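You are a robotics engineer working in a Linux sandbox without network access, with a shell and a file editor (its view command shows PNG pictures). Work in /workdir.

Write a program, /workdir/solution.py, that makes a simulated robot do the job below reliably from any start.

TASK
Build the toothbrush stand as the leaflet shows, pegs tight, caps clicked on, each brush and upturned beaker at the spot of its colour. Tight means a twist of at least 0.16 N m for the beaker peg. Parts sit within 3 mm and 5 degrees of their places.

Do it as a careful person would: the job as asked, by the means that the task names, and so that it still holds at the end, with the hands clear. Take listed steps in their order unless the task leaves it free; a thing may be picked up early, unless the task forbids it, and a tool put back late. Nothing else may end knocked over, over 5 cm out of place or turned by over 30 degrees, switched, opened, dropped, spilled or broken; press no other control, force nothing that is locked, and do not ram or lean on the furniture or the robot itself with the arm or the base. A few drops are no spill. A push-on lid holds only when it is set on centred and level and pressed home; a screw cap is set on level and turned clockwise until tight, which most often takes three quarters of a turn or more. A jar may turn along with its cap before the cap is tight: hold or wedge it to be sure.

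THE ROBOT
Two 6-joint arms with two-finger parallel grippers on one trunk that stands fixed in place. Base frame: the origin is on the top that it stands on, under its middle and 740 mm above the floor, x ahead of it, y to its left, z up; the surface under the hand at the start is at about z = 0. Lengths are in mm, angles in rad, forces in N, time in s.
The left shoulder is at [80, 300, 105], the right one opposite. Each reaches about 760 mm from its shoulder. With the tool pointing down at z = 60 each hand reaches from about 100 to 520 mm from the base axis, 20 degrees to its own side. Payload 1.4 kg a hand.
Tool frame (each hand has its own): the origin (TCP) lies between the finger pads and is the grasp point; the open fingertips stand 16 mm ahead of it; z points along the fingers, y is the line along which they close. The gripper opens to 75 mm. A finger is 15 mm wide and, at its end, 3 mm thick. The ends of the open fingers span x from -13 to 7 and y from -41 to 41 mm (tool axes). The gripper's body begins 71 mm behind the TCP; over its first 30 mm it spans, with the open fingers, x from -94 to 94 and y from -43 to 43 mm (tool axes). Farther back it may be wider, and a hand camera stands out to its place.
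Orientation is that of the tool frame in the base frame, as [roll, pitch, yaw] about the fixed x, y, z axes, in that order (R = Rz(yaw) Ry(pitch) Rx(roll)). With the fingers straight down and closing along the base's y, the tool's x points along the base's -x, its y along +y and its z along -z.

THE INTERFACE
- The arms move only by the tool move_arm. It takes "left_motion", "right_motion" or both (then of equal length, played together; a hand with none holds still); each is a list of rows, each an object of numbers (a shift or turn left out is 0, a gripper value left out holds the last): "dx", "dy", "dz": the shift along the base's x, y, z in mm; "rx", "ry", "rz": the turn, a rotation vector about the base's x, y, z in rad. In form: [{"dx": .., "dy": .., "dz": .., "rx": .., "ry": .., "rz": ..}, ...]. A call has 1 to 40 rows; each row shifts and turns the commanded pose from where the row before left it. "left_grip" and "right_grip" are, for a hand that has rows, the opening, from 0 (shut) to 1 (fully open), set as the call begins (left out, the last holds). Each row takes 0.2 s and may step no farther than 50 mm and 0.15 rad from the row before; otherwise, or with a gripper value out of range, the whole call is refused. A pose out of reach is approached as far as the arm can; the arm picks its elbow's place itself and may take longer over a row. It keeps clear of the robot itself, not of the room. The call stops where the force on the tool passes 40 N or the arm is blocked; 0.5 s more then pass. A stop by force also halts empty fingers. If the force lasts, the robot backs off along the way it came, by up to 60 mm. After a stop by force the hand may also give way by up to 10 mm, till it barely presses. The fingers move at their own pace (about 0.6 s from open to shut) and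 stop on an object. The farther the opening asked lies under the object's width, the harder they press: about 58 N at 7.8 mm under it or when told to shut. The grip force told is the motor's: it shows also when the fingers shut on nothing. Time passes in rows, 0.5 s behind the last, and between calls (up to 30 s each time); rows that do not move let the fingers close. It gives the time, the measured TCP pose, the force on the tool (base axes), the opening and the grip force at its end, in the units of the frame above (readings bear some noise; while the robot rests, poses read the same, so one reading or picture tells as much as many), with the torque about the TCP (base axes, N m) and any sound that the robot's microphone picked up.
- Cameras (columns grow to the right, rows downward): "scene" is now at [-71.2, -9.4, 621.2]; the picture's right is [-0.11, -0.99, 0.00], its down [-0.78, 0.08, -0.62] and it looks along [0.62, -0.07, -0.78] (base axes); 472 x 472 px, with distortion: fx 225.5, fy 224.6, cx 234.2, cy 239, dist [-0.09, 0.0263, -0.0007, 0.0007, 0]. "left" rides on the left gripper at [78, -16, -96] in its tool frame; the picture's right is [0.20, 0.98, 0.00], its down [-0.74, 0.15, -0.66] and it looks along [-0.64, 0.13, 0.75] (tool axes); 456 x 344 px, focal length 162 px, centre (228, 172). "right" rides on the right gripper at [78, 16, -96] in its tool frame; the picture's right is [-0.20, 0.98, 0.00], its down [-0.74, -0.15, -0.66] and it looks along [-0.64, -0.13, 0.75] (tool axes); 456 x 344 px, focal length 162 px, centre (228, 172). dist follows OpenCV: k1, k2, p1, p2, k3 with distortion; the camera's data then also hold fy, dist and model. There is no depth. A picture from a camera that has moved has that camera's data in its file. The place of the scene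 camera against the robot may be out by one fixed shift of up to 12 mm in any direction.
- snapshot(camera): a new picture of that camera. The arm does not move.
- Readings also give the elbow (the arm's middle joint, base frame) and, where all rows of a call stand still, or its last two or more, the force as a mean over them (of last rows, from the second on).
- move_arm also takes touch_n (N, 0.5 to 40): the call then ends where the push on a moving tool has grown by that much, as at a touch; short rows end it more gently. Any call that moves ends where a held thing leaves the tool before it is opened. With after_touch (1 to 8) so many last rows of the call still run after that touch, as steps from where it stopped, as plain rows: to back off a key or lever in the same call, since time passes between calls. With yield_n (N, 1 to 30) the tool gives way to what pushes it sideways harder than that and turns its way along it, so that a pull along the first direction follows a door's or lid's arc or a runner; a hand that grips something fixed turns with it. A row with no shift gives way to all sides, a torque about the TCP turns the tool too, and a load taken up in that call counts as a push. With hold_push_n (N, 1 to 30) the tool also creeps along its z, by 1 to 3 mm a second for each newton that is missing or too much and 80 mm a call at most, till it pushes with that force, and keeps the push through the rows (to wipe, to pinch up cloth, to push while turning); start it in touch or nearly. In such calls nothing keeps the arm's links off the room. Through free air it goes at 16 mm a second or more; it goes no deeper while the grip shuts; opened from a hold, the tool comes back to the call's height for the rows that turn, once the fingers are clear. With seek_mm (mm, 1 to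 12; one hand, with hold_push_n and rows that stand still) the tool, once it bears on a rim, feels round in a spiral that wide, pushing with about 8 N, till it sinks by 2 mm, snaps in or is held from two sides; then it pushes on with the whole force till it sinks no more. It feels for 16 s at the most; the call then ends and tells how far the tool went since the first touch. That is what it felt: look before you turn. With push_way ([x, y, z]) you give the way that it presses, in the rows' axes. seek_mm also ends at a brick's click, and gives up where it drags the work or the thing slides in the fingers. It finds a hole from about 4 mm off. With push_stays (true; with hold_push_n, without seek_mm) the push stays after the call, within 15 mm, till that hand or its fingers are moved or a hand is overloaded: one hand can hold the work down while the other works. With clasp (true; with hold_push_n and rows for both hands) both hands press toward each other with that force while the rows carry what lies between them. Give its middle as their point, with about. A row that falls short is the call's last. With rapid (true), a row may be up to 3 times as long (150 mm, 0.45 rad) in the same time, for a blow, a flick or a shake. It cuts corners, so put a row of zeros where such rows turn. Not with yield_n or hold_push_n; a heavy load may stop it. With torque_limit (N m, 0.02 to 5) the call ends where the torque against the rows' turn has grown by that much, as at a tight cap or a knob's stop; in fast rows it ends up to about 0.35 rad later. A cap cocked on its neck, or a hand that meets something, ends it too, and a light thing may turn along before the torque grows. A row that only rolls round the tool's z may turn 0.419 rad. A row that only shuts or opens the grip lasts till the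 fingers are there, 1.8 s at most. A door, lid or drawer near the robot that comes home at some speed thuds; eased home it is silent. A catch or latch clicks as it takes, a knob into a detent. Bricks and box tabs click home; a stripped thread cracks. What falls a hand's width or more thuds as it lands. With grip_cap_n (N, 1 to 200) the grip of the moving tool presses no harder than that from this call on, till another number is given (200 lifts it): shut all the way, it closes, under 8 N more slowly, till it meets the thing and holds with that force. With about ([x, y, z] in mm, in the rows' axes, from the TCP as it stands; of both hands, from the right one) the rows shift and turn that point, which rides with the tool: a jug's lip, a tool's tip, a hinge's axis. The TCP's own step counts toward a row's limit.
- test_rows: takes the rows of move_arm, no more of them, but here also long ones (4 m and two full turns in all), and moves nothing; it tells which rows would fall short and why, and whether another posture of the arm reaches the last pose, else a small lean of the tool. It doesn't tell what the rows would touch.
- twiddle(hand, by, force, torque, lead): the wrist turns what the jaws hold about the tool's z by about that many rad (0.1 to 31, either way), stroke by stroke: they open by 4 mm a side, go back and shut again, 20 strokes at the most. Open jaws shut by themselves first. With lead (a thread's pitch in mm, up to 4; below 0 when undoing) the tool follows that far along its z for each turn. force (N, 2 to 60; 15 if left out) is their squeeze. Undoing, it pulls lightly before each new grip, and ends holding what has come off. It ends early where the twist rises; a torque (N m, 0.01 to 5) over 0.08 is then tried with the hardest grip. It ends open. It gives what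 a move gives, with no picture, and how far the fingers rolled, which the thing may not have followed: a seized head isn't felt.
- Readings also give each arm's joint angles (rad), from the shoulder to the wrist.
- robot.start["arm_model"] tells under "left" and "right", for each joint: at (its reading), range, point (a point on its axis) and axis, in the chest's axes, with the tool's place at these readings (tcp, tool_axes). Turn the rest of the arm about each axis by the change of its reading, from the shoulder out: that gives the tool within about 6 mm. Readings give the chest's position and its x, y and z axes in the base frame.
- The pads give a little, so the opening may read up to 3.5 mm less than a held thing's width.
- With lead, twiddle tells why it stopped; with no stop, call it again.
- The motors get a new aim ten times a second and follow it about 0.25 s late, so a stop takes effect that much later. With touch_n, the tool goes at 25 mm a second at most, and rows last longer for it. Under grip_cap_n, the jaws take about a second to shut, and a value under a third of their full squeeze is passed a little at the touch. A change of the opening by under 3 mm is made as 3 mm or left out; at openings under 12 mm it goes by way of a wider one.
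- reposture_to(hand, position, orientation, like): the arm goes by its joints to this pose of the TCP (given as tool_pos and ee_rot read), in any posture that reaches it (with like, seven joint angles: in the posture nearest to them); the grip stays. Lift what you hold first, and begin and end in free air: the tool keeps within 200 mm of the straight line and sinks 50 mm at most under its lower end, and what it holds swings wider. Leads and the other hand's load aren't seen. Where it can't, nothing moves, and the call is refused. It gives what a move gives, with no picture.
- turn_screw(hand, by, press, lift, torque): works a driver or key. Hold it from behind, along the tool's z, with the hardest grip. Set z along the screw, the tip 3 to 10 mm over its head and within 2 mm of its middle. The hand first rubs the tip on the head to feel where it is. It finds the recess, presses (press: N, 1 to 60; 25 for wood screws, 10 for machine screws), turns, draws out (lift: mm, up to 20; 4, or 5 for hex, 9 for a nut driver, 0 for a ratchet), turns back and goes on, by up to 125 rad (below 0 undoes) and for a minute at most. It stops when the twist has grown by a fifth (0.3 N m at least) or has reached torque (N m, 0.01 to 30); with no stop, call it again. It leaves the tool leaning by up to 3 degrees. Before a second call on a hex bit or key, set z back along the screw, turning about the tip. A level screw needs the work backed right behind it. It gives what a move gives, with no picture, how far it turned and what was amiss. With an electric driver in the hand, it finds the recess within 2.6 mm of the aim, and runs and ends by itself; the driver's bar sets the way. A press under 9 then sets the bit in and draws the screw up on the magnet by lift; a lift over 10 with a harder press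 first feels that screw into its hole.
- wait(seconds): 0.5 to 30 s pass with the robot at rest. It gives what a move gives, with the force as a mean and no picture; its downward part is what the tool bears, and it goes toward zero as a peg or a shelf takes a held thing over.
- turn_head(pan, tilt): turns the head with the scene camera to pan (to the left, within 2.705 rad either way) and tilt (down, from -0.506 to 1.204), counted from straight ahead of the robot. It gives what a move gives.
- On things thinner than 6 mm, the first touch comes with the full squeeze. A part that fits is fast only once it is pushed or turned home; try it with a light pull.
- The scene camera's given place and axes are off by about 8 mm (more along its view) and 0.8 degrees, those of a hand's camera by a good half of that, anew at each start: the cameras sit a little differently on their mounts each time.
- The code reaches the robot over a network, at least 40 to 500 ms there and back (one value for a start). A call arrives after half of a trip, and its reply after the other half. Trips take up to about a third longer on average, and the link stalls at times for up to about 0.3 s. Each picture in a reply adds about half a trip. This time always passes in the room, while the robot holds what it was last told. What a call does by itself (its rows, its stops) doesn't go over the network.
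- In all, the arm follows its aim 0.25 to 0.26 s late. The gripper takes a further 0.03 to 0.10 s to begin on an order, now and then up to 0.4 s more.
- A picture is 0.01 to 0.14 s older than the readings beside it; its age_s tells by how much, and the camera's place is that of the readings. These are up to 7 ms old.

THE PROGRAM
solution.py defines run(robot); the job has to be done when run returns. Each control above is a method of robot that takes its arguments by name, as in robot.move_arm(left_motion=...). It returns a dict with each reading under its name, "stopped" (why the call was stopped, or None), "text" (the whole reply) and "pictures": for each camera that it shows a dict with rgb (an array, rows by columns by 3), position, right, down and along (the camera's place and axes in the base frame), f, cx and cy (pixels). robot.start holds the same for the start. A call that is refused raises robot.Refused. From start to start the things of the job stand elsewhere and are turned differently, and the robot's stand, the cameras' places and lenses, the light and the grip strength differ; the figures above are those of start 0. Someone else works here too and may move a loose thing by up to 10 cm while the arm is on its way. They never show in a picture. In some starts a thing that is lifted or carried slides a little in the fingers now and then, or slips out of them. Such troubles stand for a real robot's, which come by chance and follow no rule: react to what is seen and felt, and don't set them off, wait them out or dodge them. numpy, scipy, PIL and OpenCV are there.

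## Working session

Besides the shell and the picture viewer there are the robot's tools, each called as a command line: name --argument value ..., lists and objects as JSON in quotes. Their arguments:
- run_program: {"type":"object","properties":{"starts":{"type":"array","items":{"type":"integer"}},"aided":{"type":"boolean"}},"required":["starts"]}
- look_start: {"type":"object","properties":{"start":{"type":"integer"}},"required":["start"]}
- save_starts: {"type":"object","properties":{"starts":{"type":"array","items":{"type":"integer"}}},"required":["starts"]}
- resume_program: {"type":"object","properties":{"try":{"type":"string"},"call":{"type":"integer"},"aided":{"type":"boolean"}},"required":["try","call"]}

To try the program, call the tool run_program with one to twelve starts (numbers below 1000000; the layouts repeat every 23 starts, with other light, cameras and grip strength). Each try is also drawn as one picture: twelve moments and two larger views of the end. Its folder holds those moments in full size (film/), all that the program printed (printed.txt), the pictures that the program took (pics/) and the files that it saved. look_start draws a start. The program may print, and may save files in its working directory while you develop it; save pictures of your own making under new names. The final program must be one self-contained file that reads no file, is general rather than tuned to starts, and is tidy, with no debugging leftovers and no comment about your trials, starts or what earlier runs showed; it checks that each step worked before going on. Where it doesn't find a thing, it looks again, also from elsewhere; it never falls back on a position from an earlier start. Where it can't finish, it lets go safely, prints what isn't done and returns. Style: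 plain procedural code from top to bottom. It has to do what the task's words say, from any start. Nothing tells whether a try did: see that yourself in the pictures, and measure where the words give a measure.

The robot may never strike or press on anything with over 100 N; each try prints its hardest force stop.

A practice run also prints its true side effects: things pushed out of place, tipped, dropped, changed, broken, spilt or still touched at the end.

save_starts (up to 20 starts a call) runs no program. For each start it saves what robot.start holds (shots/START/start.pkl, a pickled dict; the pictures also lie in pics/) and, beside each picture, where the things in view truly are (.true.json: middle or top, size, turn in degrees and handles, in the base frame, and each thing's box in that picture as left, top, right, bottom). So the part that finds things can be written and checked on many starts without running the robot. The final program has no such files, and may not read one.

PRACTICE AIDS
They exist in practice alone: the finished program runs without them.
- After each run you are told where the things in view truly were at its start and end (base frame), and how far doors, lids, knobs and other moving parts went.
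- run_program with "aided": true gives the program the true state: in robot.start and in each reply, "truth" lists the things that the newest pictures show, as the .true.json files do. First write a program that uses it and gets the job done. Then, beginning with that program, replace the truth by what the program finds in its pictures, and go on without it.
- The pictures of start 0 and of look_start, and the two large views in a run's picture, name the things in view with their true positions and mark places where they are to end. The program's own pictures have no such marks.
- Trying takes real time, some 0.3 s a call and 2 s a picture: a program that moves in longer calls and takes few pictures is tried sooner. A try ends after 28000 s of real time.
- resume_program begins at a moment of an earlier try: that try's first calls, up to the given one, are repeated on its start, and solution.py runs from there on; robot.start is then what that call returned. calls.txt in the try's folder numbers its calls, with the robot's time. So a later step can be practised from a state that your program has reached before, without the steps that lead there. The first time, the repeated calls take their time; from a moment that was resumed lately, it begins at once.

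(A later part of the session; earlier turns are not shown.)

```bash
cd /workdir; cat src/e_vision.py
```

```text
# ---------------------------------------------------------------- pictures

def view_of(camera, picture):
    """A picture with its lens, its colours against those of the table, and the robot as it then stood."""
    arm = next((arm for arm in world.arms if arm.side == camera), None)
    rgb = np.asarray(picture["rgb"], np.float32)
    view = Bag(arm=arm, given=given_pose(picture), rgb=rgb, light=(rgb / 255) ** 2.2, maps={},
               focal=np.array([picture["f"], picture.get("fy", picture["f"])]),
               middle=np.array([picture["cx"], picture["cy"]]) - 0.5, lens=np.array(picture.get("dist", [0.0] * 5)))
    if arm:
        note_joints(arm, solve(arm.shoulder, view.given @ inv(arm.given_mount)))
    view.joints = {arm.side: arm.joints for arm in world.arms}
    view.hands = {arm.side: Bag(name="hand", paint="dark", solids=hand_solids(arm.gap), gap=arm.gap, holder=arm,
                                pose=np.eye(4), slot=None, coarse=3, vague=0, loose=False, confirmed=True) for arm in world.arms}
    logs = np.log(rgb + 4)
    colours = np.dstack([logs[..., 0] - logs[..., 2], logs[..., 1] - (logs[..., 0] + logs[..., 2]) / 2, logs.mean(2)])
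    lit = colours[:150 if arm else None:2, ::2].reshape(-1, 3)
    lit = lit[lit[:, 2] > np.median(lit[:, 2]) - 0.6]
    bluest = lit[:, 0] < np.percentile(lit[:, 0], 8) + 0.08
    table, before = np.median(lit[bluest], 0), world.table_colours.get(camera)
    if before is not None and table[0] > before[0] + 0.06:
        table = before
    world.table_colours[camera] = table
    view.colours = colours - table
    return view


def given_pose(picture):
    axes = Rotation.from_matrix(np.c_[picture["right"], picture["down"], picture["along"]])
    return pose_of(axes.as_matrix(), np.array(picture["position"], float))


def likeness(view, paint):
    """How much each pixel looks like a paint, from 0 to 1."""
    if paint not in view.maps:
        low, high = np.array(PAINTS[paint], np.float32).T
        outside = np.maximum(np.maximum(low - view.colours, view.colours - high), 0) / np.float32([0.05, 0.04, 0.13])
        view.maps[paint] = np.exp(-0.5 * (outside ** 2).sum(2))
    return view.maps[paint]


def distort(view, flat):
    k1, k2, p1, p2, k3 = view.lens
    if not k1:
        return flat
    square = np.minimum((flat ** 2).sum(-1, keepdims=True), 4)
    return (flat * (1 + square * (k1 + square * (k2 + square * k3)))
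            + 2 * flat[..., :1] * flat[..., 1:] * [p1, p2] + (square + 2 * flat ** 2) * [p2, p1])


def pixels_of(view, points):
    return distort(view, points[..., :2] / np.maximum(points[..., 2:], 1)) * view.focal + view.middle


def rays_of(view, pixels):
    flat = wanted = (pixels - view.middle) / view.focal
    for _ in range(6):
        flat = flat + wanted - distort(view, flat)
    return np.concatenate([flat, np.ones_like(flat[..., :1])], -1)


def lookup(image, pixels):
    return cv2.remap(image, pixels.astype(np.float32), None, cv2.INTER_LINEAR, borderMode=cv2.BORDER_REPLICATE)


def stage(view):
    """All known solids and the balls of the arms, in the camera's frame."""
    to_eye = inv(eye_of(view)[0])
    things = [thing for thing in world.things + world.fixed if thing.pose is not None]
    things += [view.hands[view.arm.side]] if view.arm else []
    tools = {arm.side: true_frames(arm, view.joints[arm.side])[6] for arm in world.arms}
    poses = [to_eye @ (tools[thing.holder.side] @ thing.pose if thing.holder else thing.pose) for thing in things]
    balls = [robot_balls(arm, view.joints[arm.side],
                         np.zeros((0, 4)) if arm is view.arm else hand_balls(arm, view.hands[arm.side].gap))
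             for arm in world.arms]
    return Bag(things=list(zip(things, poses)), centres=carry(to_eye, np.concatenate([b[0] for b in balls])),
               radii=np.concatenate([b[1] for b in balls]))


def first_hits(things, rays):
    """For rays from the camera: the depth of the first solid they meet, and the number of its thing."""
    depths, owners, ways = np.full(len(rays), np.inf), np.full(len(rays), -1), unit(rays)
    for number, (thing, pose) in enumerate(things):
        for solid in thing.solids:
            if solid.role == "mark":
                continue
            centre = carry(pose, solid.centre)
            along = ways @ centre
            near = np.flatnonzero((centre @ centre - along ** 2 < solid.radius ** 2) & (along > -solid.radius))
            if len(near):
                normals = solid.normals @ pose[:3, :3].T
                rates = rays[near] @ normals.T + 1e-12
                reach = (solid.offsets + normals @ pose[:3, 3]) / rates
                entry, leave = np.where(rates < 0, reach, -np.inf).max(1), np.where(rates > 0, reach, np.inf).min(1)
                hit = (entry < leave) & (entry > 0) & (entry < depths[near])
                depths[near[hit]], owners[near[hit]] = entry[hit], number
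    return depths, owners


def behind_arms(scenery, points):
    ways = unit(points)
    along = ways @ scenery.centres.T
    crossed = (scenery.centres ** 2).sum(1) - along ** 2 < (scenery.radii + 3) ** 2
    return (crossed & (along > 0) & (along < norm(points, axis=1)[:, None])).any(1)


def solid_edges(view, solid, pose):
    """Points on the outline and the creases of a solid: each with a neighbour along the edge and one on the face.

    Where a box shows a face nearly edge on, the outline cannot be told from the crease next to it and is left out.
    """
    eye = -pose[:3, 3] @ pose[:3, :3]
    front = solid.normals @ eye > solid.offsets
    one, other = front[solid.edges[:, 2]], front[solid.edges[:, 3]]
    chosen = (one != other) | (one & other & solid.sharp & (solid.role == "body"))
    edges, crease = solid.edges[chosen], (one & other)[chosen]
    if not len(edges):
        return np.zeros((0, 10))
    starts, ends = solid.corners[edges[:, 0]], solid.corners[edges[:, 1]]
    lengths = norm(unit(starts - eye) - unit(ends - eye), axis=1) * view.focal[0] + 1e-9
    count = int(np.clip(lengths.sum() / 2.5, 16, 200))
    stations = (np.arange(count) + 0.5) * lengths.sum() / count
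    k = np.searchsorted(np.cumsum(lengths), stations)
    share = ((np.cumsum(lengths)[k] - stations) / lengths[k])[:, None]
    points = starts[k] * share + ends[k] * (1 - share)
    along, inward = unit(ends - starts)[k], solid.middles[np.where(front[edges[k, 3]], edges[k, 3], edges[k, 2])] - points
    widths = 2 * view.focal[0] * np.abs((unit(np.cross(points - eye, along)) * inward).sum(1)) / norm(points - eye, axis=1)
    distinct = crease[k] | (widths > 4) | (solid.role != "body" or len(solid.corners) > 8)
    return np.c_[points, points + 0.01 * along, points + 0.01 * unit(inward), crease[k]][distinct]


def visible_edges(view, scenery, thing, pose):
    """The edges of a thing that the camera can see, with normals that point away from its paint."""
    solids = [solid for solid in thing.solids if solid.role != "blind"]
    found = [solid_edges(view, solid, pose) for solid in solids]
    mark, faint = np.repeat([(solid.role == "mark", solid.faint) for solid in solids], [len(rows) for rows in found], 0).T
    found = np.concatenate(found)
    crease, seen = found[:, 9] > 0, carry(pose, found[:, :9].reshape(-1, 3, 3))
    pixels, along, inward = np.moveaxis(pixels_of(view, seen), 1, 0)
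    normals = unit((along - pixels)[:, ::-1] * [1, -1])
    normals *= (np.sign(((pixels - inward) * normals).sum(1)) * np.where(mark, -1, 1))[:, None]
    seen, size = seen[:, 0], np.array(view.rgb.shape[1::-1])
    k = np.flatnonzero((seen[:, 2] > 15) & (pixels > 3).all(1) & (pixels < size - 4).all(1))
    things = [(thing, pose)] + [entry for entry in scenery.things if entry[0] is not thing]
    beside = [rays_of(view, pixels[k] + side * normals[k]) for side in (2, -2)]
    depths, owners = (hits.reshape(3, -1) for hits in first_hits(things, np.concatenate([seen[k] / seen[k, 2:]] + beside)))
    alike = np.array([other.paint == thing.paint for other, _ in things] + [False])[owners[1]]
    hidden = (depths[0] < seen[k, 2] - 1) | ((depths[1:] < seen[k, 2] - 3) & (owners[1:] > 0)).any(0)
    k = k[~hidden & ~(alike & ~crease[k] & ~mark[k]) & ~behind_arms(scenery, seen[k])]
    return Bag(points=found[k, :3], pixels=pixels[k], normals=normals[k], crease=crease[k], telling=~(crease | faint)[k],
               share=len(k) / max(len(found), 1))


def edge_slopes(view, edges, pose):
    """How far each edge moves along its normal, in pixels, with each component of a twist of the thing."""
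    seen = carry(pose, edges.points)
    across = edges.normals * view.focal / seen[:, 2:]
    pull = np.c_[across, -(across * seen[:, :2]).sum(1) / seen[:, 2]] @ pose[:3, :3]
    return np.c_[pull, np.cross(edges.points, pull)]


def match_edges(view, paint, edges, reach):
    """How far along each normal the picture has an edge with the paint behind it, and whether it has one."""
    steps = np.arange(-reach - 3, reach + 3.1, 0.5)
    line = edges.pixels[:, None] + steps[:, None] * edges.normals[:, None]
    sideways = (edges.normals[:, ::-1] * [0.7, -0.7])[:, None]
    light = sum(lookup(view.light, line + k * sideways) for k in (-1, 0, 1)) / 3
    painted = lookup(likeness(view, paint), line)
    change = norm(np.gradient(light, axis=1), axis=2)
    contrast = norm(np.gradient(light ** 0.45, axis=1), axis=2)
    inner = slice(6, -6)
    peaks = (contrast[:, inner] >= contrast[:, 5:-7]) & (contrast[:, inner] >= contrast[:, 7:-5])
    before, after = np.max([painted[:, k:k - 12] for k in (0, 2, 4)], 0), painted[:, 10:-2]
    scores = peaks * np.minimum(contrast[:, inner], 0.05) * before * np.where(edges.crease[:, None], 1, 1 - 0.7 * after)
    best = (scores * np.exp(-0.5 * (steps[inner] / reach) ** 2)).argmax(1)
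    rows = np.arange(len(best))
    window = change[rows[:, None], best[:, None] + np.arange(3, 10)]
    window = np.maximum(window - 0.3 * window.max(1, keepdims=True), 1e-9)
    return steps[best + 6] + window @ np.arange(-1.5, 1.6, 0.5) / window.sum(1), scores[rows, best] > 0.005


def rough_fit(view, scenery, thing, pose, root):
    """Draws poses from what is known and keeps closing in on those that best enclose the thing's paint."""
    mean, spread = np.zeros(6), 1.3 * np.eye(6)
    for _ in range(7):
        edges = visible_edges(view, scenery, thing, pose @ twist(root @ mean))
        k = np.flatnonzero(~edges.crease)
        if len(k) < 8:
            break
        reach = np.sqrt(((edge_slopes(view, edges, pose) @ root @ spread) ** 2).sum(1).mean())
        if reach < 1:
            break
        k, blur = k[::1 + len(k) // 90], np.clip(reach / 2, 1, 5)
        painted = cv2.GaussianBlur(likeness(view, thing.paint), (0, 0), blur)
        draws = mean + RANDOM.normal(size=(300, 6)) @ spread.T
        pixels = pixels_of(view, carry(pose @ twist(draws @ root.T), edges.points[k]))
        step = (blur + 0.5) * edges.normals[k]
        scores = (lookup(painted, pixels - step) - lookup(painted, pixels + step)).mean(1) - 0.002 * (draws ** 2).sum(1)
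        best = draws[np.argsort(-scores)[:30]]
        mean, spread = best.mean(0), np.linalg.cholesky(np.cov(best.T) + 0.1 * spread @ spread.T)
    return mean


def vagueness(thing, pose):
    """The covariance of what one picture cannot tell.

    That is how far off a thing is, above all if seen end on, how it leans toward the camera, and how it is turned.
    """
    middle = thing.solids[0].centre
    ray = middle + pose[:3, 3] @ pose[:3, :3]
    across = np.cross(unit(ray), [0, 0, 1])
    root = np.c_[np.r_[ray / np.clip(2 * norm(across), 0.2, 1), 0, 0, 0], np.r_[np.cross(middle, across), across]]
    root = with_spin(root, 1.2 + 4 * across[Y] ** 4) * thing.vague
    return root @ root.T


def fit(view, scenery, thing, pose, root):
    """Fits a thing's edges to the picture, from a pose before the camera and the root of its covariance."""
    guess = rough_fit(view, scenery, thing, pose, root)
    for reach in (4, 3, 2, 1.5):
        fitted = pose @ twist(root @ guess)
        edges = visible_edges(view, scenery, thing, fitted)
        if edges.telling.sum() < 8:
            return None
        offsets, found = match_edges(view, thing.paint, edges, reach)
        slopes = edge_slopes(view, edges, fitted)
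        noise, rates, start = max(reach / 5, 0.35) * np.where(edges.crease, 1.5, 1), slopes @ root, guess
        misses = offsets
        for scale in (4, 2, 1, 1):
            trust = found / noise ** 2 / (1 + (misses / noise / scale) ** 2) / (1 + found.sum() / ALIKE_POINTS)
            guess = np.linalg.solve(rates.T * trust @ rates + np.eye(6), rates.T * trust @ (offsets + rates @ start))
            misses = offsets - rates @ (guess - start)
    good = found & (np.abs(misses) < 0.8)
    information = slopes.T * trust @ slopes + 1e-6 * np.eye(6) / MODEL_ERROR ** 2
    alone = np.linalg.solve(information, slopes.T * trust @ offsets)
    model_error = np.diag((thing.coarse + 2 * (not view.arm)) * MODEL_ERROR) ** 2 + vagueness(thing, fitted)
    weight = np.linalg.cholesky(inv(inv(information) + model_error)).T
    return Bag(pose=fitted, weight=weight, rest=alone, quality=good[edges.telling].mean(), count=good[~edges.crease].sum(),
               share=edges.share, surprise=norm(guess), best=pose @ twist(root @ guess), edges=edges, offsets=offsets, found=found)
```

```bash
cd /workdir/dev; OMP_NUM_THREADS=1 python st.py 036_start127 150 154 pre=1 crop=0,0,456,260 sc=2 cols=1; cp ../v/st.png ../v/a.png; OMP_NUM_THREADS=1 python st.py 036_start131 162 168 pre=1 crop=0,0,456,260 sc=2 cols=1; cp ../v/st.png ../v/b.png; python -c "
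import cv2,numpy as np
cv2.imwrite('../v/c.png',np.hstack([cv2.imread('../v/a.png'),cv2.imread('../v/b.png')]))"
```

```text
(no output)
```

View /workdir/v/c.png

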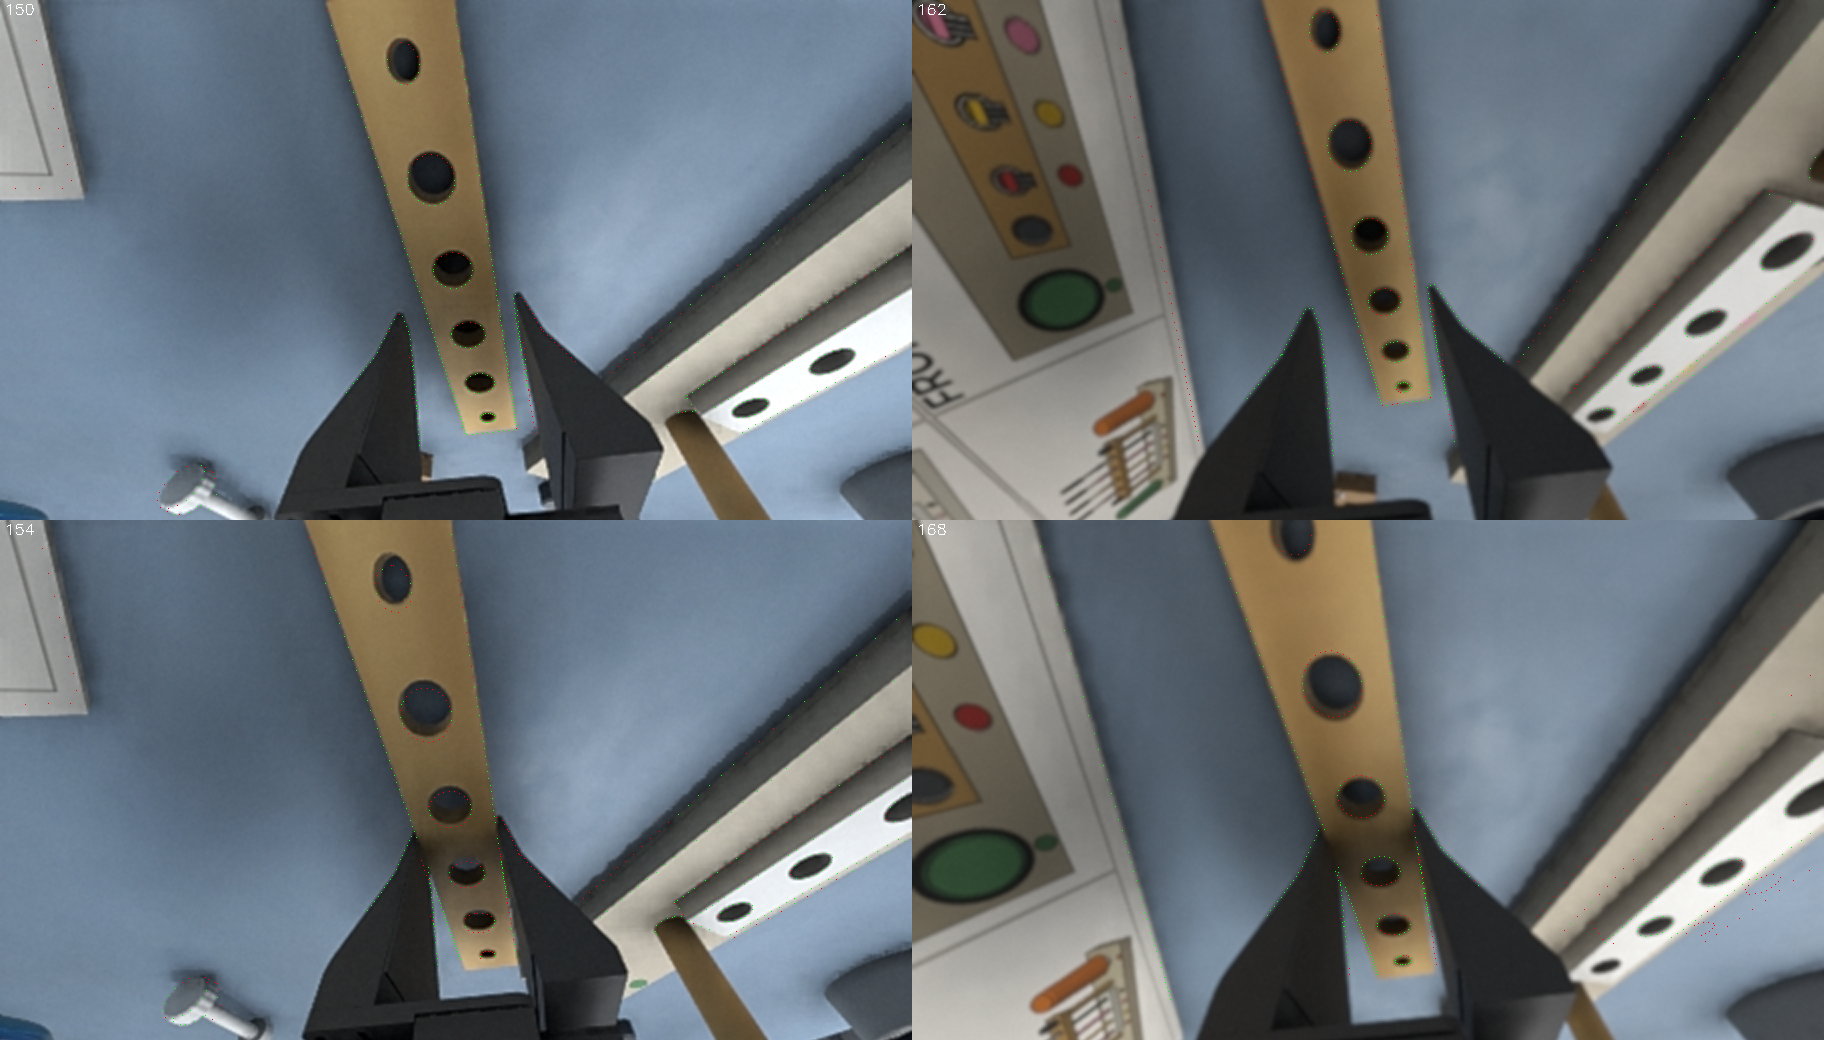

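```bash
cd /workdir/dev; grep -l "moved foot" ../runs/*/log.txt | head -30; grep -h "moved " ../runs/03[3-6]*/log.txt | sed 's/#[0-9]*//' | awk '{print $2}' | sort | uniq -c; cat > t52.py <<'E'
from st import *
_tg=S.try_guesses
def tg(thing,view,poses,least,fixture=None):
    r=_tg(thing,view,poses,least,fixture)
    if r and thing.name=='foot':
        s=thing.sighting;print('   refound q %.2f count %d share %.2f surprise %.1f weight %.0f least %.0f'%(s.quality,s.count,s.share,s.surprise,S.weight_of(s),least),thing.pose[:2,3].round())
    return r
S.try_guesses=tg
for run,n in (('127',154),('131',162),('133',118),('130',128)):
    for rep in range(3):
        v,first=restore('/workdir/runs/036_start%s/st_%04d.pkl'%(run,n));f=S.named('foot')[0];print(run,n,f.pose[:2,3].round())
        print('  ',S.track(f,v,0.8))
R=np.random.default_rng(0)
fs=sorted(glob.glob('/workdir/runs/036_start12[2578]/st_*.pkl'))
for k in R.choice(len(fs),24):
    v,first=restore(fs[k]);f=S.named('foot')[0];true=f.pose.copy()
    a=R.uniform(0,6.3);d=R.uniform(20,100);M=S.shift(d*np.cos(a),d*np.sin(a))
    for t in [f]+S.riders(f): t.pose=M@t.pose
    r=S.track(f,v,0.8);print(fs[k][-24:],v.arm.side if v.arm else 'scene','moved %.0f'%d,r,'err',np.linalg.norm(f.pose[:2,3]-true[:2,3]).round(1))
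E
OMP_NUM_THREADS=1 python t52.py 2>&1 | grep -v "^moved\|shifted"
```

```text
../runs/026_start6/log.txt
../runs/029_start62/log.txt
../runs/032_start101/log.txt
../runs/032_start105/log.txt
../runs/032_start108/log.txt
../runs/034_start110/log.txt
../runs/036_start127/log.txt
../runs/036_start130/log.txt
../runs/036_start131/log.txt
../runs/036_start133/log.txt
      2 bridge
      3 brush
      1 cap
      4 dish
      8 foot
     24 peg
127 154 [256. -60.]
   refound q 0.68 count 96 share 0.41 surprise 4.8 weight 30 least 27 [234. -53.]
   True
127 154 [256. -60.]
   refound q 0.67 count 96 share 0.41 surprise 5.5 weight 29 least 27 [234. -55.]
   True
127 154 [256. -60.]
   refound q 0.67 count 93 share 0.40 surprise 4.4 weight 28 least 27 [234. -71.]
   True
131 162 [ 256. -110.]
   refound q 0.64 count 101 share 0.45 surprise 4.0 weight 26 least 22 [ 239. -133.]
   True
131 162 [ 256. -110.]
   refound q 0.66 count 104 share 0.45 surprise 3.3 weight 30 least 25 [ 239. -120.]
   True
131 162 [ 256. -110.]
   refound q 0.66 count 105 share 0.45 surprise 3.6 weight 30 least 23 [ 239. -120.]
   True
133 118 [253. -61.]
   refound q 0.79 count 77 share 0.39 surprise 3.4 weight 39 least 28 [242. -46.]
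   True
133 118 [253. -61.]
   refound q 0.76 count 75 share 0.39 surprise 3.5 weight 33 least 24 [242. -38.]
   True
133 118 [253. -61.]
   refound q 0.81 count 79 share 0.39 surprise 3.3 weight 41 least 24 [242. -46.]
   True
130 128 [220. 195.]
   True
130 128 [220. 195.]
   True
130 128 [220. 195.]
   True
036_start128/st_0204.pkl right moved 23 True err 1.0
036_start127/st_0418.pkl right moved 34 True err 29.9
   refound q 0.98 count 280 share 1.00 surprise 1.7 weight 266 least 26 [259. -60.]
036_start127/st_0018.pkl right moved 63 True err 7.2
   refound q 0.81 count 157 share 0.82 surprise 0.9 weight 82 least 0 [ 257. -108.]
036_start125/st_0072.pkl left moved 54 True err 1.7
036_start125/st_0173.pkl right moved 30 False err 29.9
036_start122/st_0098.pkl left moved 72 False err 71.8
036_start122/st_0208.pkl left moved 51 None err 50.7
   refound q 0.98 count 244 share 0.96 surprise 0.8 weight 232 least 0 [247. -59.]
036_start122/st_0026.pkl scene moved 98 True err 0.1
036_start122/st_0516.pkl right moved 72 None err 72.0
036_start128/st_0090.pkl left moved 51 None err 51.1
036_start127/st_0441.pkl right moved 78 None err 77.7
   refound q 0.61 count 137 share 1.00 surprise 1.3 weight 31 least 0 [255. -56.]
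036_start128/st_0413.pkl left moved 45 True err 1.7
   refound q 0.98 count 255 share 1.00 surprise 0.7 weight 243 least 1 [251. -72.]
036_start127/st_0006.pkl scene moved 91 True err 0.2
   refound q 0.63 count 78 share 0.61 surprise 2.2 weight 20 least 0 [257. -60.]
036_start127/st_0259.pkl right moved 49 True err 1.2
036_start128/st_0514.pkl right moved 46 False err 45.7
036_start127/st_0584.pkl left moved 47 False err 47.0
036_start127/st_0406.pkl right moved 91 False err 91.2
036_start127/st_0071.pkl right moved 70 False err 69.9
036_start127/st_0116.pkl left moved 87 False err 86.6
   refound q 0.68 count 167 share 0.96 surprise 0.5 weight 53 least 0 [256. -55.]
036_start128/st_0449.pkl left moved 39 True err 0.3
   refound q 0.80 count 186 share 0.97 surprise 0.7 weight 96 least 0 [ 256. -108.]
036_start125/st_0092.pkl left moved 25 True err 0.9
036_start128/st_0096.pkl left moved 32 None err 32.0
036_start127/st_0481.pkl right moved 84 False err 83.7
036_start122/st_0008.pkl left moved 24 True err 4.9
```

```bash
cd /workdir; grep "moved foot" runs/0{26,29,32,34}*/log.txt | cut -c1-120; grep -h "moved \(bridge\|dish\|cap\|brush\)" runs/03[3-6]*/log.txt | cut -c1-100
```

```text
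runs/026_start6/log.txt:#179moved foot [255. -61.  12.] [253. -61.  11.]
runs/029_start62/log.txt:#225moved foot [ 248. -110.   11.] [ 247. -110.   11.]
runs/032_start101/log.txt:#64moved foot [209. 203.  11.] [210. 205.  11.]
runs/032_start105/log.txt:#350moved foot [260. -53.  12.] [261. -54.  11.]
runs/032_start108/log.txt:#176moved foot [ 253. -109.   10.] [ 251. -107.   11.]
runs/034_start110/log.txt:#322moved foot [252. -64.  12.] [257. -67.  11.]
#46moved brush [ 76. -87.  94.] [105. -58.  94.]
#128moved bridge [ 415. -160.    6.] [396. -66.   6.]
#196moved brush [ 311. -365.   94.] [ 313. -364.   94.]
#42moved dish [452.  67.  10.] [489.  12.   9.]
#39moved dish [412.  29.  10.] [470.  30.   9.]
#368moved cap [260. 163.   9.] [328. 219.   9.]
#763moved brush [240. -77. 107.] [239. -76. 107.]
#12moved dish [483. 119.   9.] [435.  64.   9.]
#64moved bridge [ 439. -198.    6.] [ 456. -229.    6.]
#52moved dish [451. 216.  10.] [410. 124.   9.]
```

```bash
cd /workdir; ls runs/036_start123 | grep -v "^st_\|^cp_"; grep -h "placed brush" runs/036_start1*/log.txt | cut -c1-70; diff v/src_bak10/b_parts.py src/b_parts.py
```

```text
calls.txt
film
film.png
glides.txt
log.txt
pics
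printed.txt
solution.py
placed brush red [-1.8 -0.4 -0.2] 0.004 yaw -0.05 q 0.90 t=1041
placed brush yellow [-1.6  0.2 -0.2] 0.002 yaw -0.12 q 0.97 t=1108
placed brush yellow [-1.4  0.3 -0.2] 0.000 yaw -0.13 q 0.78 t=1126
placed brush yellow [-1.3  0.  -0.1] 0.004 yaw -0.03 q 0.92 t=1171
placed brush dark [-1.8  0.3 -0. ] 0.001 yaw -0.02 q 0.89 t=1235
placed brush pink [-1.3 -1.1 -0.2] 0.003 yaw -0.06 q 0.84 t=1300
placed brush red [-1.5 -0.1 -1.1] 0.001 yaw -0.06 q 0.94 t=1328
placed brush yellow [-1.4 -0.2 -0.8] 0.008 yaw -0.09 q 0.87 t=1328
placed brush pink [-0.8 -1.1 -0.3] 0.007 yaw -0.11 q 0.85 t=1328
placed brush dark [-1.8  0.6 -0.8] 0.001 yaw -0.00 q 0.93 t=1328
placed brush yellow [-1.6 -0.5 -0.2] 0.001 yaw -0.02 q 0.88 t=1386
placed brush red [-2.1  0.7 -0.2] 0.004 yaw -0.02 q 0.89 t=1468
placed brush dark [-1.   0.1 -0. ] 0.000 yaw 0.00 q 0.92 t=1572
placed brush pink [-0.2 -0.   0. ] 0.002 yaw -0.00 q 0.90 t=1660
placed brush red [-2.   0.7 -1.5] 0.003 yaw 0.02 q 0.83 t=1699
placed brush yellow [-1.6 -1.  -1.8] 0.005 yaw -0.08 q 0.88 t=1699
placed brush pink [-1.1 -0.6 -0.1] 0.008 yaw -0.05 q 0.77 t=1699
placed brush dark [-1.   0.4 -0.5] 0.008 yaw -0.01 q 0.97 t=1699
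placed brush red [ 0.9  0.2 -0.1] 0.012 yaw 0.08 q 0.90 t=1383
placed brush pink [-0.   0.1 -0. ] 0.007 yaw -0.03 q 0.86 t=1452
placed brush red [-2.   0.3 -0.2] 0.001 yaw -0.05 q 0.93 t=1149
placed brush yellow [-0.6  0.3 -0.2] 0.002 yaw -0.10 q 0.94 t=1222
placed brush dark [-0.7  0.7 -0. ] 0.002 yaw 0.01 q 0.89 t=1294
placed brush pink [-0.8 -0.4 -0.1] 0.008 yaw -0.00 q 0.79 t=1382
placed brush red [-1.7  0.2 -1.3] 0.003 yaw -0.03 q 0.96 t=1412
placed brush yellow [-0.6  0.  -1.5] 0.004 yaw -0.14 q 0.90 t=1412
placed brush yellow [-0.4 -0.3 -1.5] 0.000 yaw -0.16 q 0.89 t=1415
placed brush yellow [-2.1  0.1 -0.2] 0.017 yaw -0.01 q 0.96 t=1453
placed brush red [-1.6  0.6 -1.4] 0.004 yaw -0.02 q 0.89 t=1468
placed brush yellow [-0.3  0.5 -0.3] 0.006 yaw -0.03 q 0.93 t=1468
placed brush pink [-0.9  0.2 -0.8] 0.007 yaw -0.01 q 0.89 t=1468
placed brush dark [-0.5  0.7 -1.1] 0.000 yaw -0.02 q 1.00 t=1468
placed brush red [-1.6  0.7 -0.2] 0.003 yaw -0.04 q 0.93 t=1163
placed brush yellow [-1.4 -0.9 -0.2] 0.005 yaw 0.01 q 0.94 t=1240
placed brush dark [-1.1 -1.2 -0. ] 0.001 yaw -0.04 q 1.00 t=1309
placed brush pink [-1.   0.6 -0.2] 0.003 yaw 0.02 q 0.89 t=1389
placed brush red [-2.   0.7 -1.3] 0.002 yaw 0.01 q 0.70 t=1416
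placed brush yellow [-1.5 -0.7 -1.4] 0.013 yaw -0.04 q 0.70 t=1416
placed brush pink [-1.   0.3 -0.3] 0.007 yaw 0.01 q 0.82 t=1416
placed brush dark [-1.1 -0.6 -0.6] 0.003 yaw 0.01 q 0.97 t=1416
placed brush red [-0.8  0.1 -0.2] 0.001 yaw -0.02 q 0.93 t=1183
placed brush yellow [-1.4 -1.  -0.2] 0.003 yaw -0.04 q 0.99 t=1254
placed brush dark [-1.9  1.6 -0.1] 0.025 yaw 0.00 q 0.95 t=1319
placed brush pink [-2.3  0.6 -0.2] 0.005 yaw 0.01 q 0.89 t=1385
placed brush red [-0.7  0.7 -1.3] 0.000 yaw -0.02 q 0.93 t=1412
placed brush yellow [-1.6 -0.7 -1.2] 0.001 yaw -0.10 q 0.96 t=1412
placed brush pink [-2.7  0.3 -0.3] 0.002 yaw -0.01 q 0.76 t=1412
placed brush dark [-1.5  0.3 -1. ] 0.002 yaw 0.01 q 0.90 t=1412
placed brush red [-1.1  0.9 -0.3] 0.000 yaw 0.01 q 0.97 t=1011
placed brush yellow [-1.9  0.3 -0.3] 0.006 yaw -0.05 q 0.93 t=1077
placed brush dark [-1.6 -0.7 -0. ] 0.004 yaw -0.02 q 0.97 t=1138
placed brush pink [-2.   0.4 -0.2] 0.004 yaw 0.03 q 0.89 t=1201
placed brush red [-0.9  1.2 -1.4] 0.003 yaw -0.02 q 0.89 t=1227
placed brush yellow [-1.7  0.2 -1.4] 0.008 yaw -0.08 q 0.97 t=1227
placed brush pink [-2.4 -0.7 -0.2] 0.003 yaw 0.00 q 0.89 t=1227
placed brush dark [-1.6 -0.7 -0.6] 0.001 yaw -0.02 q 0.93 t=1227
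placed brush dark [-0.9  1.1 -0.3] 0.002 yaw 0.05 q 0.89 t=1143
placed brush red [-2.1 -0.5 -0.2] 0.003 yaw -0.01 q 0.93 t=1212
placed brush yellow [-2.1  2.1 -0.3] 0.032 yaw -0.01 q 0.90 t=1287
placed brush pink [-0.3 -0.9 -0.2] 0.005 yaw -0.05 q 0.91 t=1354
placed brush red [-1.8 -0.3 -1.2] 0.002 yaw -0.04 q 0.97 t=1388
placed brush yellow [-0.2 -0.1 -1.4] 0.003 yaw -0.09 q 0.94 t=1388
placed brush pink [-0.1 -1.2 -0.2] 0.000 yaw -0.08 q 0.90 t=1388
placed brush dark [-0.7  1.1 -1.5] 0.003 yaw -0.00 q 0.93 t=1388
placed brush red [-0.9  0.8 -0.2] 0.001 yaw -0.00 q 0.89 t=1167
placed brush yellow [-1.2 -0.5 -0.2] 0.006 yaw 0.04 q 0.93 t=1241
placed brush dark [-2.  -0.1 -0. ] 0.005 yaw 0.01 q 0.89 t=1312
placed brush pink [-0.  -0.3 -0.2] 0.002 yaw 0.01 q 0.88 t=1382
placed brush red [-0.7  0.7 -1.1] 0.007 yaw 0.00 q 0.79 t=1414
placed brush yellow [-1.3 -1.  -0.9] 0.002 yaw 0.04 q 0.82 t=1414
placed brush pink [-0.3 -0.7 -0.2] 0.002 yaw 0.02 q 0.77 t=1414
placed brush dark [-1.8 -0.8 -0.6] 0.002 yaw 0.04 q 0.94 t=1414
placed brush red [-0.4 -0.6 -0.1] 0.002 yaw 0.00 q 0.93 t=1285
placed brush yellow [-1.9 -0.9 -0.2] 0.016 yaw -0.04 q 0.93 t=1364
placed brush dark [-1.3  0.1 -0.1] 0.002 yaw 0.00 q 0.95 t=1441
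placed brush pink [-0.4 -0.2 -0.2] 0.001 yaw -0.02 q 0.90 t=1537
placed brush red [ 0.2 -0.7 -1.4] 0.006 yaw -0.02 q 0.93 t=1569
placed brush yellow [-0.5  0.4 -1.5] 0.005 yaw -0.07 q 0.80 t=1569
placed brush pink [-0.8 -0.1 -0.3] 0.003 yaw 0.00 q 0.96 t=1569
placed brush dark [-1.1  0.2 -0.9] 0.003 yaw 0.04 q 0.95 t=1569
placed brush red [-1.  -0.2 -0.2] 0.003 yaw -0.04 q 0.94 t=1040
placed brush yellow [-0.5 -0.1 -0.2] 0.003 yaw -0.03 q 0.85 t=1117
placed brush dark [-1.2 -0.6 -0.1] 0.002 yaw -0.03 q 0.92 t=1189
placed brush pink [-1.8  1.1 -0.3] 0.004 yaw -0.05 q 0.83 t=1256
placed brush red [-1.1  0.6 -1.3] 0.005 yaw -0.01 q 0.84 t=1285
placed brush yellow [-0.5  0.2 -1.2] 0.008 yaw -0.09 q 0.84 t=1285
placed brush pink [-1.5  0.9 -0.3] 0.002 yaw -0.06 q 0.85 t=1285
placed brush dark [-1.7  0.1 -0.7] 0.001 yaw -0.00 q 0.86 t=1285
19a20
> ALIKE_POINTS = 120  # points on an outline share their errors, so that more than this many tell little more
45c46
<          faint(box(-0.22, -5.95, 97.4, 118.6, 5.55, 0.7, "mark"))]
---
>          faint(box(-0.26, -5.95, 97.4, 118.6, 5.55, 0.7, "mark"))]
```

```bash
cd /workdir; grep -h -c "" runs/036_start1*/log.txt | tr '\n' ' '; echo; for s in 122 123 125 126 127 128 129 130 131 132 133; do echo "== $s"; grep "Setback" runs/036_start$s/log.txt | sort | uniq -c | cut -c1-100; done; grep -n -B7 -A4 "Setback: out of" runs/036_start131/log.txt | cut -c1-170 | tail -32; grep -n -B6 -A3 "no clear way" runs/036_start130/log.txt | cut -c1-170
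```

```text
512 554 699 565 534 569 461 543 455 552 626 459 
== 122
      1 Setback: the brush does not sit right
      1 Setback: the peg lies elsewhere than thought
== 123
      1 Setback: the peg lies elsewhere than thought
== 125
      1 Setback: the brush does not sit right
      2 Setback: the peg lies elsewhere than thought
      1 Setback: the peg slipped out of the fingers
== 126
      1 Setback: the beaker does not sit right
== 127
      1 Setback: out of the right arm's reach
      1 Setback: the beaker does not sit right
      1 Setback: the peg lies elsewhere than thought
== 128
== 129
== 130
      1 Setback: no clear way for the left arm
     10 Setback: out of the right arm's reach
      1 Setback: the dish lies elsewhere than thought
      2 Setback: the peg is not where it was
      1 Setback: the peg lies elsewhere than thought
== 131
      3 Setback: out of the right arm's reach
== 132
== 133
132-  look right foot6/4 leaf9/0 brid9/1 dish8/5
133-#164  look right foot!0/0 leaf10/0 brid9/0 dish9/2
134-    reach [ 0.2 -0.6  0.3]
135-    gap 33.1 53.2
136-#168moved foot [ 239. -137.   11.] [ 236. -129.   11.]
137-  look right foot6/4 leaf10/0 brid9/1 dish!0/5
138-    held [-0.329 -0.153 -0.183  0.003 -0.001  0.004] 33.1
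139:Setback: out of the right arm's reach
140-== checkpoint 168 t=320 cpu=40
141-#169moved foot [ 236. -129.   11.] [ 256. -110.   11.]
142-  look scene foot8/0 leaf9/2 hold10/0 post9/0 post9/0 brus7/0 dish!5/3 beak9/0 peg8/0 peg7/0 cap10/0 cap10/0
143-#171  look right foot10/0 leaf10/0 brid8/0 cap10/0
--
305-    reach [-0.  -0.9  0.2]
306-    gap 48.2 13.5
307-#420  look right beak8/0
308-    held [ 0.494 -0.233 -0.512 -0.003 -0.001  0.001] 48.2
309-#423    shifted beaker [ 0.35  0.18 -4.95  0.    0.   -0.02]
310-  look right foot9/1 leaf10/1 brid9/0 beak9/1 peg7/1 cap8/1
311-    held [ 1.555 -0.331  4.253  0.002 -0.004  0.016] 47.5
312:Setback: out of the right arm's reach
313-== checkpoint 423 t=931 cpu=103
314-#424  look scene foot10/0 leaf10/1 brid10/0 hold10/0 post9/0 post8/0 brus8/0 dish10/0 beak10/0 peg8/0 cap10/0
315:Setback: out of the right arm's reach
316-== checkpoint 424 t=931 cpu=103
317-#425  look scene foot10/0 leaf10/1 brid10/0 hold10/0 post9/0 post7/0 brus8/1 dish10/0 beak10/0 peg9/0 cap10/0
318-#427  look right beak9/0
319-    held [ 1.484 -0.344  4.326 -0.    -0.002  0.011] 47.5
335-  look left beak9/2 beak9/2
336-#427  look left beak8/2 beak9/2
337-    reach [0.8 0.4 1.1]
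338-    gap 49.2 12.1
339-#431  look left beak8/1 beak8/1
340-    held [ 0.031  0.369  0.281 -0.005  0.01  -0.002] 49.2
341:Setback: no clear way for the left arm
342-== checkpoint 431 t=1017 cpu=176
343-#432  look scene foot9/0 leaf10/1 rack9/0 brid8/0 hold10/0 brus7/0 brus!5/0 brus7/0 brus6/0 beak9/2 peg8/0 peg7/0 cap9/0 cap10/0
344-#435  look left foot10/0 brid9/0 hold8/0 beak9/1 peg10/0 cap9/0 cap10/0
```

```bash
cd /workdir/dev; cat > e1.py <<'E'
from ed import *
sub('f_find','''            and find_again(thing, view, 1.5 * weight_of(sighting)):''','''            and find_again(thing, view, 1.5 * weight_of(sighting) + 50 * (thing.name == "foot")):''')
sub('b_parts','pivot=(0, 1.2, 10)','pivot=(0, 0.5, 10)')
sub('k_steps','"brush": (4, 0.11)','"brush": (4, 0.14)')
sub('k_steps','''        miss = untwist(inv(planned) @ thing.pose @ move.grasp)
        if norm(miss[:3]) > 8''','''        follow_spin(move, planned)
        miss = untwist(inv(planned) @ thing.pose @ move.grasp)
        if norm(miss[:3]) > 8''')
sub('k_steps','''def approach(move):
''','''def follow_spin(move, planned):
    """A thing that was found anew may be mapped in another of its like turns. Keeps the hand's poses as they were planned."""
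    spins = turn(Z, np.arange(move.thing.kind.symmetry) * 2 * PI / move.thing.kind.symmetry)
    spin = min(spins, key=lambda spin: norm(untwist(inv(planned) @ move.thing.pose @ spin @ move.grasp)[3:]))
    move.grasp, move.goal = spin @ move.grasp, move.goal @ inv(spin)


def approach(move):
''')
E
python e1.py; grep -n "move.grasp\|move.goal\|\.stops" ../src/*.py | cut -c1-190; sed -n 1,117p ../src/a_geometry.py | head -70
```

```text
../src/i_survey.py:36:    thing.pose, thing.place, thing.joint, thing.stops = None, None, JOINTS["table"], []
../src/j_grasp.py:110:    sites += [site(thing, *stop) for stop in thing.stops + (list(stopovers(thing, count)) if count and not thing.engaged else [])]
../src/k_steps.py:24:    spin = min(spins, key=lambda spin: norm(untwist(inv(planned) @ move.thing.pose @ spin @ move.grasp)[3:]))
../src/k_steps.py:25:    move.grasp, move.goal = spin @ move.grasp, move.goal @ inv(spin)
../src/k_steps.py:31:    planned = thing.pose @ move.grasp
../src/k_steps.py:36:            slide(arm, thing.pose @ move.grasp @ shift(z=-back))
../src/k_steps.py:42:        miss = untwist(inv(planned) @ thing.pose @ move.grasp)
../src/k_steps.py:46:    goal, lead = thing.pose @ move.grasp, np.zeros(3)
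../src/k_steps.py:65:    pose = twist(untwist(to_tool @ thing.pose @ move.grasp) * [1, 0, 1, 0, 1, 0]) @ inv(move.grasp)
../src/k_steps.py:100:    print("    held", untwist(thing.pose @ arm.move.grasp).round(3), arm.gap)  # dev
../src/k_steps.py:114:    thing.joint, thing.stops = joint, move.stops
../src/k_steps.py:128:    return move.support.pose @ move.goal if move.support else move.goal
../src/k_steps.py:288:    return joints_for(arm, goal_of(arm.move) @ turn(Z, -angles) @ shift(z=1) @ arm.move.grasp, 0.02, 0.05)
../src/k_steps.py:294:    print("    turn %.2f twist %.2f gap %.1f" % (angles[-1], arm.reply[arm.side + "_wrist_torque"][Z], arm.gap), ((tool_now(arm) @ inv(arm.move.grasp) @ shift(z=88))[:3
../src/k_steps.py:362:            arm.move.goal = arm.move.origin.goal
../src/k_steps.py:432:    if move.place is not None or move.goal is not move.origin.goal:
../src/k_steps.py:445:        move.goal, move.joint, move.support = move.origin.goal, move.origin.joint, move.origin.support
../src/k_steps.py:446:        move.place, move.stops = None, []
"""Builds the toothbrush stand with two arms.

Every thing is a few convex solids whose outlines are fitted to the pictures. One Kalman
filter holds the places of the things together with the errors of arms and cameras.
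Lengths are in mm, angles in rad, and a pose is a 4 x 4 matrix.
"""
from types import SimpleNamespace as Bag

import cv2
import numpy as np
from numpy.linalg import inv, norm
from scipy.ndimage import binary_fill_holes, label
from scipy.optimize import linear_sum_assignment
from scipy.sparse.csgraph import dijkstra
from scipy.spatial.distance import cdist
from scipy.spatial.transform import Rotation

PI = np.pi
X, Y, Z = 0, 1, 2
RANDOM = np.random.default_rng(0)
cv2.setNumThreads(1)


# ---------------------------------------------------------------- geometry

def pose_of(rotation, position):
    pose = np.zeros(np.broadcast_shapes(np.shape(rotation)[:-2], np.shape(position)[:-1]) + (4, 4))
    pose[..., :3, :3], pose[..., :3, 3], pose[..., 3, 3] = rotation, position, 1
    return pose


def shift(x=0.0, y=0.0, z=0.0):
    return pose_of(np.eye(3), np.stack(np.broadcast_arrays(x, y, z), -1))


def turn(axis, angle):
    i, j = (axis + 1) % 3, (axis + 2) % 3
    pose = np.zeros(np.shape(angle) + (4, 4))
    pose[..., i, i] = pose[..., j, j] = np.cos(angle)
    pose[..., j, i] = np.sin(angle)
    pose[..., i, j] = -pose[..., j, i]
    pose[..., axis, axis] = pose[..., 3, 3] = 1
    return pose


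def twist(step):
    """The pose for a shift followed by a rotation vector."""
    step = np.asarray(step, float)
    return pose_of(Rotation.from_rotvec(step[..., 3:]).as_matrix(), step[..., :3])


def untwist(pose):
    return np.concatenate([pose[..., :3, 3], Rotation.from_matrix(pose[..., :3, :3]).as_rotvec()], -1)


def adjoint(pose):
    """Takes a small twist from the pose's own axes to those of its parent."""
    (x, y, z), rotation = pose[:3, 3], pose[:3, :3]
    out = np.zeros((6, 6))
    out[:3, :3] = out[3:, 3:] = rotation
    out[:3, 3:] = np.array([[0, -z, y], [z, 0, -x], [-y, x, 0]]) @ rotation
    return out


def carry(pose, points):
    return np.asarray(points) @ np.swapaxes(pose[..., :3, :3], -1, -2) + (
        pose[..., None, :3, 3] if pose.ndim > 2 else pose[:3, 3])


def unit(vectors):
```

```bash
cd /workdir; grep -n -B6 -A8 "peg is not where" runs/036_start130/log.txt | cut -c1-190; grep -n -B12 -A6 "peg slipped" runs/036_start125/log.txt | cut -c1-190
```

```text
217-    click [ 2.2  0.4 -2.4  0.8 -0.7 -0.8] [ 2. -1. 11.] t=451
218-clicked True -2.3
219-== checkpoint 241 t=457 cpu=62
220-#242  look scene foot10/0 leaf10/1 rack9/0 brid8/1 post10/0 brus7/0 brus6/0 brus7/0 brus6/0 beak9/0 beak9/1 peg6/0 cap9/0 cap10/0
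221-move peg white left tilt -45 cost 14.8 [210. 370.   0.] t=457
222-#245  look left peg!5/1
223:Setback: the peg is not where it was
224-== checkpoint 245 t=485 cpu=83
225-#246  look scene foot10/0 leaf10/1 rack9/0 brid9/1 hold9/0 post!9/0 brus8/0 brus6/0 brus7/0 brus!5/0 beak9/0 beak8/1 peg7/0 cap10/0 cap10/0
226-  explore [] ['peg']
227-#248  look left peg6/1 peg10/1
228-#249  look scene foot9/0 leaf10/1 rack9/0 brid8/0 hold8/0 post!9/0 brus7/0 brus6/0 brus7/0 brus!5/0 beak9/0 beak9/1 peg7/0 peg7/0 cap10/0 cap10/0
229-move peg white left tilt -52 cost 14.8 [240. 430.   0.] t=489
230-#252  look left peg!5/1
231:Setback: the peg is not where it was
232-== checkpoint 252 t=512 cpu=104
233-#253  look scene foot9/0 leaf10/1 rack9/0 brid8/0 hold9/0 post!9/0 brus8/0 brus6/0 brus6/0 brus!5/0 beak9/0 beak8/1 peg7/0 cap8/0 cap10/0
234-  explore [] ['peg']
235-#255  look left hold9/1 peg6/1 peg8/0
236-#256  look scene foot10/0 leaf10/1 rack9/0 brid8/0 hold9/0 post9/0 brus8/0 brus6/0 brus7/0 brus!5/0 beak9/1 beak9/2 peg!5/0 peg7/0 cap10/0 cap10/0
237-move peg white left tilt -68 cost 15.1 [180. 520.   0.] t=517
238-#259  look left foot8/0 peg7/2
239-#261  look left peg8/0
149-    click [-1.  -3.1 -3.7 -1.4  0.8 -5.4] [-1. -2. 14.] t=337
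150-clicked True -1.6
151-== checkpoint 181 t=343 cpu=45
152-#182  look scene foot10/0 leaf10/1 brid9/0 hold9/0 post9/0 brus6/0 dish9/0 beak9/0 beak10/1 peg9/0 peg7/0 cap10/0 cap10/0
153-move peg white right tilt -52 cost 14.6 [ 390. -260.    0.] t=343
154-#185  look right foot9/2 leaf10/0 hold9/0 peg8/1 peg7/2
155-#187  look right foot10/1 leaf10/0 hold8/1 peg9/1 peg7/2
156-    reach [-0.8 -1.2  1.7]
157-    gap 34.7 53.3
158-#191  look right leaf10/1 hold9/2 peg8/1 peg8/2
159-    held [-0.746 -0.196  1.927  0.008  0.002  0.009] 34.7
160-      #192 move_arm stopped in row 23 (right hand): the held thing left the tool; the commanded pose is now the measured one ['stopped in row 23 (right hand): the held thing left the too
161:Setback: the peg slipped out of the fingers
162-== checkpoint 193 t=380 cpu=63
163-#194  look scene foot10/0 leaf9/1 rack10/0 brid9/0 hold9/0 post9/0 brus8/1 brus9/0 dish9/0 beak9/0 beak9/1 peg6/1 peg7/0 cap10/0 cap10/0
164-  explore ['peg'] []
165-#196    shifted peg [ 0.99  7.65 -6.24  0.15 -0.01 -0.01]
166-  look right leaf10/1 brid8/1 hold10/0 dish8/1 peg6/2
167-move peg white left tilt -45 cost 16.1 [390. -80.   0.] t=384
```

```bash
cd /workdir/dev; OMP_NUM_THREADS=1 python st.py 036_start130 245 252 259 261 crop=120,40,340,220 sc=4 cols=2 | cut -c1-150
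```

```text
  look left peg!5/1
  look left peg!5/1
  look left foot8/0 peg7/2
  look left peg8/0
```

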